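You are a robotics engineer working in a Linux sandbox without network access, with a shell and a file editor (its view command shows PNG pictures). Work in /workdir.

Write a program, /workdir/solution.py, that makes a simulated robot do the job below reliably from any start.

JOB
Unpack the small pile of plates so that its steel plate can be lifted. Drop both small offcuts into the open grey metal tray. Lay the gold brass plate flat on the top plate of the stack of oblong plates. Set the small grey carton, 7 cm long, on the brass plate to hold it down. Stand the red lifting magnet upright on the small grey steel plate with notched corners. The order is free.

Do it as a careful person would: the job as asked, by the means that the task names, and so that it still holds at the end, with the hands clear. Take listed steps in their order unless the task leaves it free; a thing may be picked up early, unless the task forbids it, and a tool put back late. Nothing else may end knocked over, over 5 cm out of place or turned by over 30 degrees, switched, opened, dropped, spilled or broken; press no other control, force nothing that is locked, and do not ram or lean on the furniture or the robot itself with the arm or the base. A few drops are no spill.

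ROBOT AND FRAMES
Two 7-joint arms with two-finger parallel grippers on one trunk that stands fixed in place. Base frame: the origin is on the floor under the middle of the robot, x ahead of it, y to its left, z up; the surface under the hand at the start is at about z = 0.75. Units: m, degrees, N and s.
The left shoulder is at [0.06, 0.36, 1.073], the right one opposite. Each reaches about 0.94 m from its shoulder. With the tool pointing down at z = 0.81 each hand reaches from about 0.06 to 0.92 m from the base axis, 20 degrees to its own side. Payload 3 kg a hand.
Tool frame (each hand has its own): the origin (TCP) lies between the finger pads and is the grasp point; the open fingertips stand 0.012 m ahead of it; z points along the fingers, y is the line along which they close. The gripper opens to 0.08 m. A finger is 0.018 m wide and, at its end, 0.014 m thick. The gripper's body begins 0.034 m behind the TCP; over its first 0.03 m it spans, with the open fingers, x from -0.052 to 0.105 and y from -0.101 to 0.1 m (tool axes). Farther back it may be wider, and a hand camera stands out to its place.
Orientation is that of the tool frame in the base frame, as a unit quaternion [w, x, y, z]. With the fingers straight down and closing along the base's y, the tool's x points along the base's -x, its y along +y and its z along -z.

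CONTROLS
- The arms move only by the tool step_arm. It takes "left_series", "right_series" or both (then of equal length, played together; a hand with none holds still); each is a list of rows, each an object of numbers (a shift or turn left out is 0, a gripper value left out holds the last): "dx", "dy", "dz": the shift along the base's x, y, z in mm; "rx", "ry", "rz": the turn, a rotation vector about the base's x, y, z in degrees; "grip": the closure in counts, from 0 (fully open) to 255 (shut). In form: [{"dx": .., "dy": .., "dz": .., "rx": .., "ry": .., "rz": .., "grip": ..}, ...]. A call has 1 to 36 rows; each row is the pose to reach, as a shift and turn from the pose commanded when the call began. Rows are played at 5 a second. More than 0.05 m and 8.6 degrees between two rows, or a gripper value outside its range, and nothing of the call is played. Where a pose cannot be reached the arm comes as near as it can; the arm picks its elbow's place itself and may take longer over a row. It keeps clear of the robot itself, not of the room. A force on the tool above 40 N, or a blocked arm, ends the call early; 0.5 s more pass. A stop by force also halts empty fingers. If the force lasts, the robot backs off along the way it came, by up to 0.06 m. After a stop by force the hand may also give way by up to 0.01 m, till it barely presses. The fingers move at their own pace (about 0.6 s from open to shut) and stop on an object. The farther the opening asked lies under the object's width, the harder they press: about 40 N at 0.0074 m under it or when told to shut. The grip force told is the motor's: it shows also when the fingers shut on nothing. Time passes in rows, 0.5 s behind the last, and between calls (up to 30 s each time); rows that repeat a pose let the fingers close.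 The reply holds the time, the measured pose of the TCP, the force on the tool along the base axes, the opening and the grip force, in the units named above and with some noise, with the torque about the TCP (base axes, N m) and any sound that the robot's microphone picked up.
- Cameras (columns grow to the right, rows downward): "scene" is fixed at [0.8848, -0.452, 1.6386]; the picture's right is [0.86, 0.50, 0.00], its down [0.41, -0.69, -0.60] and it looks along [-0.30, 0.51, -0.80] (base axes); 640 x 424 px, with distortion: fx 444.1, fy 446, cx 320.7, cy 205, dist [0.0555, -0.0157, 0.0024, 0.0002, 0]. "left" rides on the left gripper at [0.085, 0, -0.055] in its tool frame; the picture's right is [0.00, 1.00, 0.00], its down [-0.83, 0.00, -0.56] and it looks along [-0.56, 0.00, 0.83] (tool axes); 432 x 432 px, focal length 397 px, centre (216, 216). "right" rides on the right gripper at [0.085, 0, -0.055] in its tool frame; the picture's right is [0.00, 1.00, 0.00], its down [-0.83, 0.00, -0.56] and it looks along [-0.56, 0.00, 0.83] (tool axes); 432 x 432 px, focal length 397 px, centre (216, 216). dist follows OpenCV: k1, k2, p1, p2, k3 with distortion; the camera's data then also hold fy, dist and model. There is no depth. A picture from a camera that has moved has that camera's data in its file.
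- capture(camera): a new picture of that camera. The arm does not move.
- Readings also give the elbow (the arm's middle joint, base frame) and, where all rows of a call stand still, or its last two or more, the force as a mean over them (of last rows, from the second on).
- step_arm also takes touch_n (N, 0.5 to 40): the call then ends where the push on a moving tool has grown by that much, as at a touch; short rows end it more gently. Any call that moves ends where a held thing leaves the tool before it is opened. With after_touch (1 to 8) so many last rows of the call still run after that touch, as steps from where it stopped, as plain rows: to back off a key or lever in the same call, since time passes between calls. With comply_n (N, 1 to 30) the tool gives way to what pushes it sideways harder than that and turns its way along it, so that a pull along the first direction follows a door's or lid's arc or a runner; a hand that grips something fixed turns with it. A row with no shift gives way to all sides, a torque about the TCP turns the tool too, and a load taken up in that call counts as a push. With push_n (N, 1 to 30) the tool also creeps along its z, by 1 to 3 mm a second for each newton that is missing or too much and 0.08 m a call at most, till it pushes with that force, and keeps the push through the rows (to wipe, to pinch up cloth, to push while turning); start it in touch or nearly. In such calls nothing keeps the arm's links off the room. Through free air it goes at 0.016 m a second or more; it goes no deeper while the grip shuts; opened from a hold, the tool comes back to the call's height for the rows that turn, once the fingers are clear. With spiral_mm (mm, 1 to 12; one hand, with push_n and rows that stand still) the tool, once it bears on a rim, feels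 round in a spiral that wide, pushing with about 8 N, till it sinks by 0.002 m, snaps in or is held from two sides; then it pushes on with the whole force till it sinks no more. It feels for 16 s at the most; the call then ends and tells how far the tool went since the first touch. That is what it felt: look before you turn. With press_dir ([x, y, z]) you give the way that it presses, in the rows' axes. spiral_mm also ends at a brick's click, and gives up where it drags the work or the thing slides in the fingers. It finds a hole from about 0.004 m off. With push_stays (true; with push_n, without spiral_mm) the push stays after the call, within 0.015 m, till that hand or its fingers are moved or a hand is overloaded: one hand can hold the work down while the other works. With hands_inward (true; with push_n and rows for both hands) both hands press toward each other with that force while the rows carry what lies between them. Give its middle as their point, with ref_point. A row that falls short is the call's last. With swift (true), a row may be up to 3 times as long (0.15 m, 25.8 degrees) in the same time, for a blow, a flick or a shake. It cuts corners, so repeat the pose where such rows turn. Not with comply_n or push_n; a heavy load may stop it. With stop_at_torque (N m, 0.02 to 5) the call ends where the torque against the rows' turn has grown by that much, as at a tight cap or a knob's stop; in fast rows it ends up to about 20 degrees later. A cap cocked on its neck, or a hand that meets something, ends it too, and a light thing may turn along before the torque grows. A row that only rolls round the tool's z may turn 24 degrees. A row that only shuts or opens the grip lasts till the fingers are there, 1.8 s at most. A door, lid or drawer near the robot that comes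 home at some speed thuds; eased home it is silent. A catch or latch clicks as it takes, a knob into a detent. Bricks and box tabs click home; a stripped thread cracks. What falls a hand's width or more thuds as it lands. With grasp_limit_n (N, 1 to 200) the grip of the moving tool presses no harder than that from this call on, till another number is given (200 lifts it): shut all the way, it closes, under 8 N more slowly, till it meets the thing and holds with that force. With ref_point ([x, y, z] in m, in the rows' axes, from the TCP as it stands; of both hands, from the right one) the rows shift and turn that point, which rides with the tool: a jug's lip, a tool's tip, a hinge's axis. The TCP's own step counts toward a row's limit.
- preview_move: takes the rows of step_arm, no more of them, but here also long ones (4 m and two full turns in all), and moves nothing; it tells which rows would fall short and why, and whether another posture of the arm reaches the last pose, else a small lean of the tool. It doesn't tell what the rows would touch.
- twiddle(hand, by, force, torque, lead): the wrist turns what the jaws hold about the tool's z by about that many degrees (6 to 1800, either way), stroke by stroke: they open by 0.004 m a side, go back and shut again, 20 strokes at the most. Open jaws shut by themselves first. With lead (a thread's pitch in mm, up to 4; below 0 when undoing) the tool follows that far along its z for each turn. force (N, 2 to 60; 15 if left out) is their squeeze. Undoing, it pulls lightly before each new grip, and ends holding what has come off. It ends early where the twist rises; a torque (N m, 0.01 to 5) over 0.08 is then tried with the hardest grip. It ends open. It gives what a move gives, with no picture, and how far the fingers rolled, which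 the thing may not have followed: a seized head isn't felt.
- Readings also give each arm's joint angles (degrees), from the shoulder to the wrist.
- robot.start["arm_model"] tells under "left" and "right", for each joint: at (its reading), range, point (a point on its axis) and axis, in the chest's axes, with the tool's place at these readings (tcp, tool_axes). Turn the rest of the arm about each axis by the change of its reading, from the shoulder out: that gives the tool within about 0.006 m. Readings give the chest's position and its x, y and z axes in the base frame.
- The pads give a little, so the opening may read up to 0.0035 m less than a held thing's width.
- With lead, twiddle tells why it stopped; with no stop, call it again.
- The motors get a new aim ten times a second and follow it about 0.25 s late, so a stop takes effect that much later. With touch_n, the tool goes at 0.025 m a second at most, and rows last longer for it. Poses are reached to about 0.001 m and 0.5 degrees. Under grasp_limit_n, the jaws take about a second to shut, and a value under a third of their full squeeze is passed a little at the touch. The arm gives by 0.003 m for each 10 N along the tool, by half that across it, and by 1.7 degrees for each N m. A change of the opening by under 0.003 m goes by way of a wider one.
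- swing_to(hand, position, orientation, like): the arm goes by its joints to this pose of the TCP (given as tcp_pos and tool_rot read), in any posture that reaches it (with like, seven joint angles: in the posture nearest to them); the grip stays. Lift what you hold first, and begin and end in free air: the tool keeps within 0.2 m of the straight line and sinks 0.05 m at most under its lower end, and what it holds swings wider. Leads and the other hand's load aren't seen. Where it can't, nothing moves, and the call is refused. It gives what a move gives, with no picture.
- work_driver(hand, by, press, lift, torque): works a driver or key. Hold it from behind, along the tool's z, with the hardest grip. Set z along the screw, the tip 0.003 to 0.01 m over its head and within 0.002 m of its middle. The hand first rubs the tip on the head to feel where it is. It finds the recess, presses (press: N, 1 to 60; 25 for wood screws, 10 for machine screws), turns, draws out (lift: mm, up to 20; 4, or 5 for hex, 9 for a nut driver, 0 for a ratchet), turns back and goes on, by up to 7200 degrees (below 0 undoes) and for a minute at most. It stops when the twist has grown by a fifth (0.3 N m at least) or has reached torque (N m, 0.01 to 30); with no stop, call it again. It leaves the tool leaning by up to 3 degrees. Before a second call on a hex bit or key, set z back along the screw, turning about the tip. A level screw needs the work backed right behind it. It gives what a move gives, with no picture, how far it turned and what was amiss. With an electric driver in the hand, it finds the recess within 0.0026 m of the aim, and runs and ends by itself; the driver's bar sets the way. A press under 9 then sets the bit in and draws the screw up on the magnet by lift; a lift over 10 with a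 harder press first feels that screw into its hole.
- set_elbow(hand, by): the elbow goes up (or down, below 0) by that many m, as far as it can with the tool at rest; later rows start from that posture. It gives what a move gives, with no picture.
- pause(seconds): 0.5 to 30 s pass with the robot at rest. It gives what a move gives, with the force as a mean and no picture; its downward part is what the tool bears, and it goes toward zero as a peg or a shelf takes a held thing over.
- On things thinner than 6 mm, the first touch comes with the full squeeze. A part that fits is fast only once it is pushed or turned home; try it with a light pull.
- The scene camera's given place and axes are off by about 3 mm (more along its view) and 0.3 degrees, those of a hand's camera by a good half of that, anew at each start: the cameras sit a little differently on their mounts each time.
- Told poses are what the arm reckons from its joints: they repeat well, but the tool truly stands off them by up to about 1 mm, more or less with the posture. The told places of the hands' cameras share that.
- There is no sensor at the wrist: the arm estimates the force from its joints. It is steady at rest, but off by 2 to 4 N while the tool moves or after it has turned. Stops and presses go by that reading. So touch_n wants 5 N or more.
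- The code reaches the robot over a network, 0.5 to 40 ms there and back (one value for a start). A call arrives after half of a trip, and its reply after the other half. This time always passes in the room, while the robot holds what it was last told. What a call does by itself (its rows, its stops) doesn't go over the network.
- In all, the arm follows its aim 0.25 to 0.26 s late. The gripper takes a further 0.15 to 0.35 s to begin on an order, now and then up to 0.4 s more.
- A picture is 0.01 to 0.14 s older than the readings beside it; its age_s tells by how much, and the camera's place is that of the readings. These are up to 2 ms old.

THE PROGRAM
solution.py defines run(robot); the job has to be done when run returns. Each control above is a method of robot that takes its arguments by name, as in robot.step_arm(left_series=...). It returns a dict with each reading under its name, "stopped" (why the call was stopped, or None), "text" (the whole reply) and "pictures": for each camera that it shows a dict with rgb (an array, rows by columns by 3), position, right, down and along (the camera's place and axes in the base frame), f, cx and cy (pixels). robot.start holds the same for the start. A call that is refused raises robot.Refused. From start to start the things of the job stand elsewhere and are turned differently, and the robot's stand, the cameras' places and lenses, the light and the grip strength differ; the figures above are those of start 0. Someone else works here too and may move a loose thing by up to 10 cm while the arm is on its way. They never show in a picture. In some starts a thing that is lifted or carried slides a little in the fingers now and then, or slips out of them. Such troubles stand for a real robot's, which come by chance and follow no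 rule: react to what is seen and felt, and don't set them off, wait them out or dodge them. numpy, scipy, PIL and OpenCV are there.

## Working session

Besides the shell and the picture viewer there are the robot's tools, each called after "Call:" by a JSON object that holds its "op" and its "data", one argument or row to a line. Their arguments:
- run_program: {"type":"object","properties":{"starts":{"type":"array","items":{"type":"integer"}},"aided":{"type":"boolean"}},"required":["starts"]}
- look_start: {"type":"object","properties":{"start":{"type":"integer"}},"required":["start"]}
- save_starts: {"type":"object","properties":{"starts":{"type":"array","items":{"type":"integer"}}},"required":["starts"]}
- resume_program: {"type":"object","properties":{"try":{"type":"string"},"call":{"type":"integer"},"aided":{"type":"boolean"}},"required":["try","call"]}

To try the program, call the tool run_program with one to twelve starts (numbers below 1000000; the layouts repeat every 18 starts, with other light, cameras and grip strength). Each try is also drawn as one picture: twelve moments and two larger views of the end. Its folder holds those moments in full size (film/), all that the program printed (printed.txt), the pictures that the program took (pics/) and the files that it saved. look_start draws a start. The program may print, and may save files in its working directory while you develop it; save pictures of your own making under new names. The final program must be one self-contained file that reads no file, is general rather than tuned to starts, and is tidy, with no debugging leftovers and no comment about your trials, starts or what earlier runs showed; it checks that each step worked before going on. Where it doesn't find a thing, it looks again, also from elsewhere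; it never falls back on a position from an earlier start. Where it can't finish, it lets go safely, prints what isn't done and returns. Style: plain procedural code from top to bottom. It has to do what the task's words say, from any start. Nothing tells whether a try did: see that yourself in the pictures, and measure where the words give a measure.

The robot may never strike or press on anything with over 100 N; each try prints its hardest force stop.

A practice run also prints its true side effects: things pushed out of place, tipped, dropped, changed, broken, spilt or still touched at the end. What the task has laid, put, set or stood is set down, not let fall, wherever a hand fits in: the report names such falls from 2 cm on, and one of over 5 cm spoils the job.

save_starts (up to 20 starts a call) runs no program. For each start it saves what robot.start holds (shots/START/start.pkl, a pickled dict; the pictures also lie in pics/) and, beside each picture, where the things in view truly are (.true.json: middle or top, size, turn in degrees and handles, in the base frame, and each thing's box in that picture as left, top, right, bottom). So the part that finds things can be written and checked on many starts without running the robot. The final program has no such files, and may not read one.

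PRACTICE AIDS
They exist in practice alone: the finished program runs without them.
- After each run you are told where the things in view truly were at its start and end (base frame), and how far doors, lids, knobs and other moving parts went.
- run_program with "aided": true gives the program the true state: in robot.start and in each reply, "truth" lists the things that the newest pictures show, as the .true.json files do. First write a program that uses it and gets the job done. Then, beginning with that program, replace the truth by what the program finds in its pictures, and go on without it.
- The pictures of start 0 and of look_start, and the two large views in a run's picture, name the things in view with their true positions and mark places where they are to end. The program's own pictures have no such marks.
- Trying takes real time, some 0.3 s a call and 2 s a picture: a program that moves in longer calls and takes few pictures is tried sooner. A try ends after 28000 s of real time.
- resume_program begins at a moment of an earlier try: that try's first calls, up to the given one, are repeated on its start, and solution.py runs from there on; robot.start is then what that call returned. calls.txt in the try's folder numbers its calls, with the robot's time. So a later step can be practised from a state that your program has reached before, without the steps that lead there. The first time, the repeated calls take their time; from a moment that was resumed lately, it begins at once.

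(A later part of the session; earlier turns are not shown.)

Call:
{"op": "run_program", "data": {
  "starts": [20,21,22,24,25,26,28,29,30,32],
  "aided": true
}}

```text
start 20: the program ran to its end; ended at 324 s after 225 calls; force stops 0; side effects: none; picture: runs/008_start20/film.png
truly, at the start (base frame, m): aluminium offcut middle [0.711, 0.129, 0.778], turned -53.0 degrees; scrap tray middle [0.44, -0.096, 0.77], turned -156.0 degrees; aluminium offcut middle [0.814, 0.273, 0.778], turned 46.0 degrees; brass cover plate middle [0.73, -0.2, 0.932], turned 0.0 degrees; oblong aluminium plate middle [0.716, 0.327, 0.775], turned -90.0 degrees; lifting magnet middle [0.467, -0.511, 0.818], turned -25.0 degrees; steel cover plate middle [0.73, -0.2, 0.886], turned -90.0 degrees; oblong aluminium plate middle [0.716, 0.327, 0.772], turned -90.0 degrees; oblong aluminium plate middle [0.716, 0.326, 0.769], turned -90.0 degrees; oblong aluminium plate middle [0.716, 0.327, 0.766], turned -90.0 degrees; oblong aluminium plate middle [0.716, 0.326, 0.763], turned -90.0 degrees; oblong aluminium plate middle [0.716, 0.327, 0.76], turned -90.0 degrees; oblong aluminium plate middle [0.717, 0.328, 0.757], turned -90.0 degrees; oblong aluminium plate middle [0.716, 0.327, 0.754], turned -90.0 degrees; oblong aluminium plate middle [0.716, 0.326, 0.751], turned -90.0 degrees; square carton middle [0.73, -0.2, 0.862], turned -90.0 degrees
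truly, at the end (base frame, m): aluminium offcut middle [0.465, -0.086, 0.755], turned -48.0 degrees; scrap tray middle [0.44, -0.096, 0.77], turned -156.0 degrees; aluminium offcut middle [0.408, -0.102, 0.755], turned -53.0 degrees; brass cover plate middle [0.717, 0.32, 0.777], turned 1.0 degrees; oblong aluminium plate middle [0.716, 0.327, 0.775], turned -90.0 degrees; small carton middle [0.717, 0.32, 0.8], turned -91.0 degrees; lifting magnet middle [0.729, -0.191, 0.954], turned 0.0 degrees; steel cover plate middle [0.73, -0.2, 0.886], turned -90.0 degrees; oblong aluminium plate middle [0.716, 0.327, 0.772], turned -90.0 degrees; oblong aluminium plate middle [0.716, 0.326, 0.769], turned -90.0 degrees; oblong aluminium plate middle [0.716, 0.327, 0.766], turned -90.0 degrees; oblong aluminium plate middle [0.716, 0.326, 0.763], turned -90.0 degrees; oblong aluminium plate middle [0.716, 0.327, 0.76], turned -90.0 degrees; oblong aluminium plate middle [0.717, 0.327, 0.757], turned -90.0 degrees; oblong aluminium plate middle [0.716, 0.327, 0.754], turned -90.0 degrees; oblong aluminium plate middle [0.716, 0.326, 0.751], turned -90.0 degrees
truly, parts that move: lifting magnet switch turns from 0 (shut) to 90 (open) degrees: 0 at the start, 0 to 0 on the way, 0 at the end; suction lifter lever turns from 0 (shut) to 55 (open) degrees: -0 at the start, -0 to -0 on the way, -0 at the end
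[30 t49] Trying again: the fingers did not get the offcut
[47 t71] Trying again: the load slipped out of the fingers
[64 t92] Trying again: the load slipped out of the fingers
[81 t110] Trying again: the fingers did not get the offcut
[225 t324] Done: offcuts into the tray
[225 t324] Done: brass plate onto the stack
[225 t324] Done: carton onto the brass plate
[225 t324] Done: magnet onto the steel plate
[225 t324] Done: hands clear

start 21: the program ran to its end; ended at 253 s after 159 calls; force stops 0; side effects: none; picture: runs/008_start21/film.png
truly, at the start (base frame, m): aluminium offcut middle [0.673, 0.224, 0.778], turned 52.0 degrees; scrap tray middle [0.393, -0.06, 0.77], turned 173.0 degrees; aluminium offcut middle [0.786, 0.266, 0.778], turned 33.0 degrees; brass cover plate middle [0.73, -0.2, 0.932], turned 0.0 degrees; oblong aluminium plate middle [0.716, 0.327, 0.775], turned -90.0 degrees; small carton middle [0.73, -0.2, 0.909], turned -90.0 degrees; lifting magnet middle [0.351, -0.202, 0.818], turned 47.0 degrees; steel cover plate middle [0.73, -0.2, 0.886], turned -90.0 degrees; lifting magnet switch middle [0.361, -0.21, 0.809], turned to 0.0 degrees (shut 0.0, open 90.0); square carton middle [0.73, -0.2, 0.862], turned -90.0 degrees; oblong aluminium plate middle [0.716, 0.327, 0.772], turned -90.0 degrees; oblong aluminium plate middle [0.716, 0.326, 0.769], turned -90.0 degrees
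truly, at the end (base frame, m): aluminium offcut middle [0.365, -0.055, 0.755], turned 21.0 degrees; scrap tray middle [0.393, -0.06, 0.77], turned 173.0 degrees; aluminium offcut middle [0.42, -0.063, 0.755], turned -94.0 degrees; brass cover plate middle [0.715, 0.322, 0.777], turned 0.0 degrees; oblong aluminium plate middle [0.716, 0.327, 0.775], turned -90.0 degrees; small carton middle [0.713, 0.324, 0.8], turned -90.0 degrees; lifting magnet middle [0.731, -0.192, 0.954], turned 0.0 degrees; steel cover plate middle [0.73, -0.2, 0.886], turned -90.0 degrees; oblong aluminium plate middle [0.716, 0.327, 0.772], turned -90.0 degrees; oblong aluminium plate middle [0.716, 0.326, 0.769], turned -90.0 degrees; oblong aluminium plate middle [0.716, 0.327, 0.766], turned -90.0 degrees; oblong aluminium plate middle [0.716, 0.327, 0.76], turned -90.0 degrees; oblong aluminium plate middle [0.717, 0.327, 0.757], turned -90.0 degrees; oblong aluminium plate middle [0.716, 0.326, 0.751], turned -90.0 degrees
truly, parts that move: lifting magnet switch turns from 0 (shut) to 90 (open) degrees: 0 at the start, 0 to 0 on the way, 0 at the end; suction lifter lever turns from 0 (shut) to 55 (open) degrees: -0 at the start, -0 to -0 on the way, -0 at the end
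[35 t60] Trying again: the load slipped out of the fingers
[159 t253] Done: offcuts into the tray
[159 t253] Done: brass plate onto the stack
[159 t253] Done: carton onto the brass plate
[159 t253] Done: magnet onto the steel plate
[159 t253] Done: hands clear

start 22: the program ran to its end; ended at 375 s after 266 calls; force stops 0; side effects: none; picture: runs/008_start22/film.png
truly, at the start (base frame, m): aluminium offcut middle [0.747, 0.133, 0.778], turned -178.0 degrees; scrap tray middle [0.54, -0.043, 0.77], turned -169.0 degrees; aluminium offcut middle [0.575, 0.316, 0.778], turned -128.0 degrees; brass cover plate middle [0.73, -0.15, 0.932], turned 0.0 degrees; oblong aluminium plate middle [0.715, 0.377, 0.775], turned -90.0 degrees; lifting magnet middle [0.472, -0.336, 0.818], turned 60.0 degrees; steel cover plate middle [0.73, -0.15, 0.886], turned -90.0 degrees; lifting magnet switch middle [0.483, -0.343, 0.809], turned to 0.0 degrees (shut 0.0, open 90.0); square carton middle [0.73, -0.15, 0.862], turned -90.0 degrees; tall tool case middle [0.73, -0.15, 0.795], turned -90.0 degrees
truly, at the end (base frame, m): aluminium offcut middle [0.513, -0.051, 0.755], turned 138.0 degrees; scrap tray middle [0.54, -0.043, 0.77], turned -168.0 degrees; aluminium offcut middle [0.568, -0.04, 0.755], turned 158.0 degrees; brass cover plate middle [0.717, 0.374, 0.777], turned 0.0 degrees; oblong aluminium plate middle [0.716, 0.377, 0.775], turned -90.0 degrees; small carton middle [0.721, 0.38, 0.8], turned -90.0 degrees; lifting magnet middle [0.732, -0.142, 0.954], turned 1.0 degrees; steel cover plate middle [0.73, -0.15, 0.886], turned -90.0 degrees; oblong aluminium plate middle [0.716, 0.377, 0.772], turned -90.0 degrees; oblong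 aluminium plate middle [0.716, 0.376, 0.769], turned -90.0 degrees; oblong aluminium plate middle [0.716, 0.378, 0.766], turned -90.0 degrees; oblong aluminium plate middle [0.716, 0.376, 0.763], turned -90.0 degrees; oblong aluminium plate middle [0.716, 0.377, 0.76], turned -90.0 degrees; oblong aluminium plate middle [0.717, 0.378, 0.757], turned -90.0 degrees; oblong aluminium plate middle [0.716, 0.376, 0.751], turned -90.0 degrees
truly, parts that move: lifting magnet switch turns from 0 (shut) to 90 (open) degrees: 0 at the start, 0 to 0 on the way, 0 at the end; suction lifter lever turns from 0 (shut) to 55 (open) degrees: -0 at the start, -0 to -0 on the way, -0 at the end
[25 t48] Trying again: the offcut is no longer as it was seen
[35 t58] Trying again: the offcut is no longer as it was seen
[45 t69] Trying again: the offcut is no longer as it was seen
[55 t79] Trying again: the offcut is no longer as it was seen
[65 t91] Trying again: the offcut is no longer as it was seen
[75 t102] Trying again: the offcut is no longer as it was seen
[85 t112] Trying again: the offcut is no longer as it was seen
[95 t122] Trying again: the offcut is no longer as it was seen
[105 t132] Trying again: the offcut is no longer as it was seen
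[159 t211] Trying again: the carton is no longer as it was seen
[266 t375] Done: offcuts into the tray
[266 t375] Done: brass plate onto the stack
[266 t375] Done: carton onto the brass plate
[266 t375] Done: magnet onto the steel plate
[266 t375] Done: hands clear

start 24: the program ran to its end; ended at 261 s after 164 calls; force stops 0; side effects: none; picture: runs/008_start24/film.png
truly, at the start (base frame, m): aluminium offcut middle [0.801, 0.236, 0.778], turned 104.0 degrees; scrap tray middle [0.538, -0.127, 0.77], turned 83.0 degrees; aluminium offcut middle [0.85, 0.196, 0.778], turned -80.0 degrees; brass cover plate middle [0.78, -0.2, 0.932], turned 0.0 degrees; oblong aluminium plate middle [0.766, 0.327, 0.775], turned -90.0 degrees; lifting magnet middle [0.456, -0.272, 0.818], turned -175.0 degrees; steel cover plate middle [0.78, -0.2, 0.886], turned -90.0 degrees; square carton middle [0.78, -0.2, 0.862], turned -90.0 degrees; lifting magnet switch middle [0.455, -0.259, 0.809], turned to 0.0 degrees (shut 0.0, open 90.0); oblong aluminium plate middle [0.766, 0.327, 0.772], turned -90.0 degrees; oblong aluminium plate middle [0.766, 0.326, 0.769], turned -90.0 degrees; oblong aluminium plate middle [0.766, 0.326, 0.763], turned -90.0 degrees; tall tool case middle [0.78, -0.2, 0.795], turned -90.0 degrees; oblong aluminium plate middle [0.766, 0.327, 0.76], turned -90.0 degrees; oblong aluminium plate middle [0.767, 0.327, 0.757], turned -90.0 degrees; oblong aluminium plate middle [0.766, 0.327, 0.754], turned -90.0 degrees
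truly, at the end (base frame, m): aluminium offcut middle [0.535, -0.154, 0.755], turned -18.0 degrees; scrap tray middle [0.538, -0.127, 0.77], turned 83.0 degrees; aluminium offcut middle [0.539, -0.098, 0.755], turned -119.0 degrees; brass cover plate middle [0.764, 0.321, 0.777], turned 0.0 degrees; oblong aluminium plate middle [0.766, 0.327, 0.775], turned -90.0 degrees; small carton middle [0.765, 0.321, 0.8], turned -90.0 degrees; lifting magnet middle [0.782, -0.205, 0.954], turned -180.0 degrees; steel cover plate middle [0.78, -0.2, 0.886], turned -90.0 degrees; oblong aluminium plate middle [0.766, 0.327, 0.772], turned -90.0 degrees; oblong aluminium plate middle [0.766, 0.326, 0.769], turned -90.0 degrees
truly, parts that move: lifting magnet switch turns from 0 (shut) to 90 (open) degrees: 0 at the start, 0 to 0 on the way, 0 at the end; suction lifter lever turns from 0 (shut) to 55 (open) degrees: -0 at the start, -0 to -0 on the way, -0 at the end
[108 t170] Trying again: the carton is no longer as it was seen
[164 t261] Done: offcuts into the tray
[164 t261] Done: brass plate onto the stack
[164 t261] Done: carton onto the brass plate
[164 t261] Done: magnet onto the steel plate
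[164 t261] Done: hands clear

start 25: the program ran to its end; ended at 254 s after 158 calls; force stops 0; side effects: none; picture: runs/008_start25/film.png
truly, at the start (base frame, m): aluminium offcut middle [0.792, 0.261, 0.778], turned 16.0 degrees; scrap tray middle [0.378, 0.215, 0.77], turned 159.0 degrees; aluminium offcut middle [0.689, 0.28, 0.778], turned 72.0 degrees; brass cover plate middle [0.73, -0.1, 0.932], turned 0.0 degrees; oblong aluminium plate middle [0.716, 0.427, 0.775], turned -90.0 degrees; small carton middle [0.73, -0.1, 0.909], turned -90.0 degrees; lifting magnet middle [0.398, -0.181, 0.818], turned 145.0 degrees; steel cover plate middle [0.73, -0.1, 0.886], turned -90.0 degrees; square carton middle [0.73, -0.1, 0.862], turned -90.0 degrees; tall tool case middle [0.73, -0.1, 0.795], turned -90.0 degrees; lifting magnet switch middle [0.406, -0.17, 0.809], turned to 0.0 degrees (shut 0.0, open 90.0)
truly, at the end (base frame, m): aluminium offcut middle [0.349, 0.226, 0.755], turned -25.0 degrees; scrap tray middle [0.378, 0.215, 0.77], turned 159.0 degrees; aluminium offcut middle [0.404, 0.206, 0.755], turned 67.0 degrees; brass cover plate middle [0.717, 0.424, 0.777], turned 1.0 degrees; oblong aluminium plate middle [0.716, 0.427, 0.775], turned -90.0 degrees; small carton middle [0.718, 0.425, 0.8], turned -91.0 degrees; lifting magnet middle [0.729, -0.102, 0.954], turned -180.0 degrees; steel cover plate middle [0.73, -0.1, 0.886], turned -90.0 degrees; oblong aluminium plate middle [0.716, 0.427, 0.772], turned -90.0 degrees; oblong aluminium plate middle [0.716, 0.426, 0.769], turned -90.0 degrees; oblong aluminium plate middle [0.716, 0.427, 0.766], turned -90.0 degrees; oblong aluminium plate middle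 [0.716, 0.427, 0.76], turned -90.0 degrees; oblong aluminium plate middle [0.717, 0.427, 0.757], turned -90.0 degrees; oblong aluminium plate middle [0.716, 0.426, 0.751], turned -90.0 degrees
truly, parts that move: lifting magnet switch turns from 0 (shut) to 90 (open) degrees: 0 at the start, 0 to 0 on the way, 0 at the end; suction lifter lever turns from 0 (shut) to 55 (open) degrees: -0 at the start, -0 to -0 on the way, -0 at the end
[158 t254] Done: offcuts into the tray
[158 t254] Done: brass plate onto the stack
[158 t254] Done: carton onto the brass plate
[158 t254] Done: magnet onto the steel plate
[158 t254] Done: hands clear

start 26: the program ran to its end; ended at 275 s after 175 calls; force stops 0; side effects: none; picture: runs/008_start26/film.png
truly, at the start (base frame, m): aluminium offcut middle [0.618, 0.113, 0.778], turned 107.0 degrees; scrap tray middle [0.469, 0.001, 0.77], turned -85.0 degrees; aluminium offcut middle [0.809, 0.182, 0.778], turned -113.0 degrees; brass cover plate middle [0.78, -0.2, 0.932], turned 0.0 degrees; oblong aluminium plate middle [0.765, 0.327, 0.775], turned -90.0 degrees; small carton middle [0.78, -0.2, 0.909], turned -90.0 degrees; lifting magnet middle [0.611, -0.38, 0.818], turned -133.0 degrees; steel cover plate middle [0.78, -0.2, 0.886], turned -90.0 degrees; lifting magnet switch middle [0.601, -0.371, 0.809], turned to 0.0 degrees (shut 0.0, open 90.0); square carton middle [0.78, -0.2, 0.862], turned -90.0 degrees; oblong aluminium plate middle [0.766, 0.327, 0.772], turned -90.0 degrees; oblong aluminium plate middle [0.766, 0.326, 0.769], turned -90.0 degrees; oblong aluminium plate middle [0.766, 0.328, 0.766], turned -90.0 degrees; oblong aluminium plate middle [0.766, 0.326, 0.763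], turned -90.0 degrees; oblong aluminium plate middle [0.766, 0.327, 0.76], turned -90.0 degrees; oblong aluminium plate middle [0.767, 0.328, 0.757], turned -90.0 degrees
truly, at the end (base frame, m): aluminium offcut middle [0.472, -0.028, 0.755], turned 47.0 degrees; scrap tray middle [0.469, 0.001, 0.77], turned -85.0 degrees; aluminium offcut middle [0.468, 0.029, 0.755], turned -129.0 degrees; brass cover plate middle [0.768, 0.32, 0.777], turned 0.0 degrees; oblong aluminium plate middle [0.766, 0.327, 0.775], turned -90.0 degrees; small carton middle [0.768, 0.32, 0.8], turned -89.0 degrees; lifting magnet middle [0.78, -0.205, 0.954], turned 180.0 degrees; steel cover plate middle [0.78, -0.2, 0.886], turned -90.0 degrees; oblong aluminium plate middle [0.766, 0.327, 0.772], turned -90.0 degrees; oblong aluminium plate middle [0.766, 0.326, 0.769], turned -90.0 degrees; oblong aluminium plate middle [0.766, 0.328, 0.766], turned -90.0 degrees
truly, parts that move: lifting magnet switch turns from 0 (shut) to 90 (open) degrees: 0 at the start, 0 to 0 on the way, 0 at the end; suction lifter lever turns from 0 (shut) to 55 (open) degrees: -0 at the start, -0 to -0 on the way, -0 at the end
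[32 t54] Trying again: the fingers did not get the offcut
[175 t275] Done: offcuts into the tray
[175 t275] Done: brass plate onto the stack
[175 t275] Done: carton onto the brass plate
[175 t275] Done: magnet onto the steel plate
[175 t275] Done: hands clear

start 28: the program ran to its end; ended at 296 s after 182 calls; force stops 0; side effects: none; picture: runs/008_start28/film.png
truly, at the start (base frame, m): aluminium offcut middle [0.718, 0.168, 0.778], turned 0.0 degrees; scrap tray middle [0.59, -0.198, 0.77], turned 92.0 degrees; aluminium offcut middle [0.842, 0.314, 0.778], turned 7.0 degrees; brass cover plate middle [0.78, -0.2, 0.932], turned 0.0 degrees; oblong aluminium plate middle [0.765, 0.327, 0.775], turned -90.0 degrees; lifting magnet middle [0.439, -0.249, 0.818], turned 5.0 degrees; steel cover plate middle [0.78, -0.2, 0.886], turned -90.0 degrees; lifting magnet switch middle [0.44, -0.262, 0.809], turned to 0.0 degrees (shut 0.0, open 90.0); square carton middle [0.78, -0.2, 0.862], turned -90.0 degrees
truly, at the end (base frame, m): aluminium offcut middle [0.585, -0.166, 0.755], turned 15.0 degrees; scrap tray middle [0.59, -0.198, 0.77], turned 92.0 degrees; aluminium offcut middle [0.584, -0.225, 0.755], turned 12.0 degrees; brass cover plate middle [0.768, 0.324, 0.777], turned 1.0 degrees; oblong aluminium plate middle [0.766, 0.327, 0.775], turned -90.0 degrees; small carton middle [0.768, 0.324, 0.8], turned -91.0 degrees; lifting magnet middle [0.781, -0.194, 0.954], turned 1.0 degrees; steel cover plate middle [0.78, -0.2, 0.886], turned -90.0 degrees; oblong aluminium plate middle [0.766, 0.327, 0.772], turned -90.0 degrees; oblong aluminium plate middle [0.766, 0.326, 0.769], turned -90.0 degrees
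truly, parts that move: lifting magnet switch turns from 0 (shut) to 90 (open) degrees: 0 at the start, 0 to 0 on the way, 0 at the end; suction lifter lever turns from 0 (shut) to 55 (open) degrees: -0 at the start, -0 to -0 on the way, -0 at the end
[29 t52] Trying again: the fingers did not get the offcut
[182 t296] Done: offcuts into the tray
[182 t296] Done: brass plate onto the stack
[182 t296] Done: carton onto the brass plate
[182 t296] Done: magnet onto the steel plate
[182 t296] Done: hands clear

start 29: the program ran to its end; ended at 247 s after 158 calls; force stops 0; side effects: none; picture: runs/008_start29/film.png
truly, at the start (base frame, m): aluminium offcut middle [0.675, 0.214, 0.778], turned 75.0 degrees; scrap tray middle [0.42, 0.014, 0.77], turned 58.0 degrees; aluminium offcut middle [0.618, 0.264, 0.778], turned 123.0 degrees; brass cover plate middle [0.73, -0.1, 0.932], turned 0.0 degrees; oblong aluminium plate middle [0.715, 0.427, 0.775], turned -90.0 degrees; small carton middle [0.73, -0.1, 0.909], turned -90.0 degrees; lifting magnet middle [0.346, -0.161, 0.818], turned -14.0 degrees; steel cover plate middle [0.73, -0.1, 0.886], turned -90.0 degrees; square carton middle [0.73, -0.1, 0.862], turned -90.0 degrees
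truly, at the end (base frame, m): aluminium offcut middle [0.434, 0.039, 0.755], turned 49.0 degrees; scrap tray middle [0.42, 0.014, 0.77], turned 58.0 degrees; aluminium offcut middle [0.404, -0.008, 0.755], turned 29.0 degrees; brass cover plate middle [0.715, 0.426, 0.777], turned 0.0 degrees; oblong aluminium plate middle [0.716, 0.427, 0.775], turned -90.0 degrees; small carton middle [0.714, 0.427, 0.8], turned -90.0 degrees; lifting magnet middle [0.73, -0.093, 0.954], turned 0.0 degrees; steel cover plate middle [0.73, -0.1, 0.886], turned -90.0 degrees; oblong aluminium plate middle [0.716, 0.427, 0.772], turned -90.0 degrees; oblong aluminium plate middle [0.716, 0.426, 0.769], turned -90.0 degrees; oblong aluminium plate middle [0.716, 0.428, 0.766], turned -90.0 degrees; oblong aluminium plate middle [0.716, 0.427, 0.76], turned -90.0 degrees; oblong aluminium plate middle [0.717, 0.428, 0.757], turned -90.0 degrees; oblong aluminium plate middle [0.716, 0.427, 0.754], turned -90.0 degrees; oblong aluminium plate middle [0.716, 0.426, 0.751], turned -90.0 degrees
truly, parts that move: lifting magnet switch turns from 0 (shut) to 90 (open) degrees: 0 at the start, 0 to 0 on the way, 0 at the end; suction lifter lever turns from 0 (shut) to 55 (open) degrees: -0 at the start, -0 to -0 on the way, -0 at the end
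[158 t247] Done: offcuts into the tray
[158 t247] Done: brass plate onto the stack
[158 t247] Done: carton onto the brass plate
[158 t247] Done: magnet onto the steel plate
[158 t247] Done: hands clear

start 30: the program ran to its end; ended at 308 s after 201 calls; force stops 0; side effects: none; picture: runs/008_start30/film.png
truly, at the start (base frame, m): aluminium offcut middle [0.674, 0.181, 0.778], turned -13.0 degrees; scrap tray middle [0.384, -0.061, 0.77], turned 158.0 degrees; aluminium offcut middle [0.744, 0.449, 0.778], turned -179.0 degrees; brass cover plate middle [0.73, -0.15, 0.932], turned 0.0 degrees; oblong aluminium plate middle [0.716, 0.377, 0.775], turned -90.0 degrees; lifting magnet middle [0.381, -0.403, 0.818], turned 28.0 degrees; steel cover plate middle [0.73, -0.15, 0.886], turned -90.0 degrees; oblong aluminium plate middle [0.716, 0.377, 0.772], turned -90.0 degrees; oblong aluminium plate middle [0.716, 0.376, 0.769], turned -90.0 degrees; oblong aluminium plate middle [0.716, 0.377, 0.766], turned -90.0 degrees; tall tool case middle [0.73, -0.15, 0.795], turned -90.0 degrees; oblong aluminium plate middle [0.716, 0.376, 0.763], turned -90.0 degrees; oblong aluminium plate middle [0.716, 0.377, 0.76], turned -90.0 degrees; oblong aluminium plate middle [0.717, 0.378, 0.757], turned -90.0 degrees; oblong aluminium plate middle [0.716, 0.377, 0.754], turned -90.0 degrees; oblong aluminium plate middle [0.716, 0.376, 0.751], turned -90.0 degrees
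truly, at the end (base frame, m): aluminium offcut middle [0.407, -0.073, 0.755], turned -51.0 degrees; scrap tray middle [0.384, -0.061, 0.77], turned 158.0 degrees; aluminium offcut middle [0.357, -0.053, 0.755], turned 126.0 degrees; brass cover plate middle [0.715, 0.368, 0.777], turned 0.0 degrees; oblong aluminium plate middle [0.716, 0.377, 0.775], turned -90.0 degrees; small carton middle [0.715, 0.366, 0.8], turned -91.0 degrees; lifting magnet middle [0.73, -0.14, 0.954], turned -1.0 degrees; steel cover plate middle [0.73, -0.15, 0.886], turned -90.0 degrees; oblong aluminium plate middle [0.716, 0.377, 0.772], turned -90.0 degrees; oblong aluminium plate middle [0.716, 0.376, 0.769], turned -90.0 degrees; oblong aluminium plate middle [0.716, 0.377, 0.766], turned -90.0 degrees; oblong aluminium plate middle [0.716, 0.376, 0.763], turned -90.0 degrees; oblong aluminium plate middle [0.716, 0.377, 0.76], turned -90.0 degrees; oblong aluminium plate middle [0.717, 0.377, 0.757], turned -90.0 degrees; oblong aluminium plate middle [0.716, 0.376, 0.751], turned -90.0 degrees
truly, parts that move: lifting magnet switch turns from 0 (shut) to 90 (open) degrees: 0 at the start, 0 to 0 on the way, 0 at the end; suction lifter lever turns from 0 (shut) to 55 (open) degrees: -0 at the start, -0 to -0 on the way, -0 at the end
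[110 t164] Trying again: the load slipped out of the fingers
[141 t214] Trying again: the load slipped out of the fingers
[201 t308] Done: offcuts into the tray
[201 t308] Done: brass plate onto the stack
[201 t308] Done: carton onto the brass plate
[201 t308] Done: magnet onto the steel plate
[201 t308] Done: hands clear

start 32: the program ran to its end; ended at 260 s after 158 calls; force stops 0; side effects: none; picture: runs/008_start32/film.png
truly, at the start (base frame, m): aluminium offcut middle [0.8, 0.297, 0.778], turned 152.0 degrees; scrap tray middle [0.422, -0.081, 0.77], turned 57.0 degrees; aluminium offcut middle [0.578, 0.262, 0.778], turned 23.0 degrees; brass cover plate middle [0.73, -0.15, 0.932], turned 0.0 degrees; oblong aluminium plate middle [0.716, 0.377, 0.775], turned -90.0 degrees; small carton middle [0.73, -0.15, 0.909], turned -90.0 degrees; lifting magnet middle [0.361, -0.231, 0.818], turned 180.0 degrees; steel cover plate middle [0.73, -0.15, 0.886], turned -90.0 degrees; square carton middle [0.73, -0.15, 0.862], turned -90.0 degrees; tall tool case middle [0.73, -0.15, 0.795], turned -90.0 degrees; lifting magnet switch middle [0.361, -0.218, 0.809], turned to 0.0 degrees (shut 0.0, open 90.0)
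truly, at the end (base frame, m): aluminium offcut middle [0.406, -0.105, 0.755], turned 81.0 degrees; scrap tray middle [0.422, -0.081, 0.77], turned 57.0 degrees; aluminium offcut middle [0.437, -0.059, 0.755], turned -63.0 degrees; brass cover plate middle [0.715, 0.372, 0.777], turned 0.0 degrees; oblong aluminium plate middle [0.716, 0.377, 0.775], turned -90.0 degrees; small carton middle [0.716, 0.37, 0.8], turned -90.0 degrees; lifting magnet middle [0.729, -0.157, 0.954], turned 179.0 degrees; steel cover plate middle [0.73, -0.15, 0.886], turned -90.0 degrees; oblong aluminium plate middle [0.716, 0.377, 0.772], turned -90.0 degrees; oblong aluminium plate middle [0.716, 0.376, 0.769], turned -90.0 degrees; oblong aluminium plate middle [0.716, 0.377, 0.766], turned -90.0 degrees; oblong aluminium plate middle [0.716, 0.377, 0.76], turned -90.0 degrees; oblong aluminium plate middle [0.717, 0.377, 0.757], turned -90.0 degrees; oblong aluminium plate middle [0.716, 0.376, 0.751], turned -90.0 degrees
truly, parts that move: lifting magnet switch turns from 0 (shut) to 90 (open) degrees: 0 at the start, 0 to 0 on the way, 0 at the end; suction lifter lever turns from 0 (shut) to 55 (open) degrees: -0 at the start, -0 to -0 on the way, -0 at the end
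[158 t260] Done: offcuts into the tray
[158 t260] Done: brass plate onto the stack
[158 t260] Done: carton onto the brass plate
[158 t260] Done: magnet onto the steel plate
[158 t260] Done: hands clear
```

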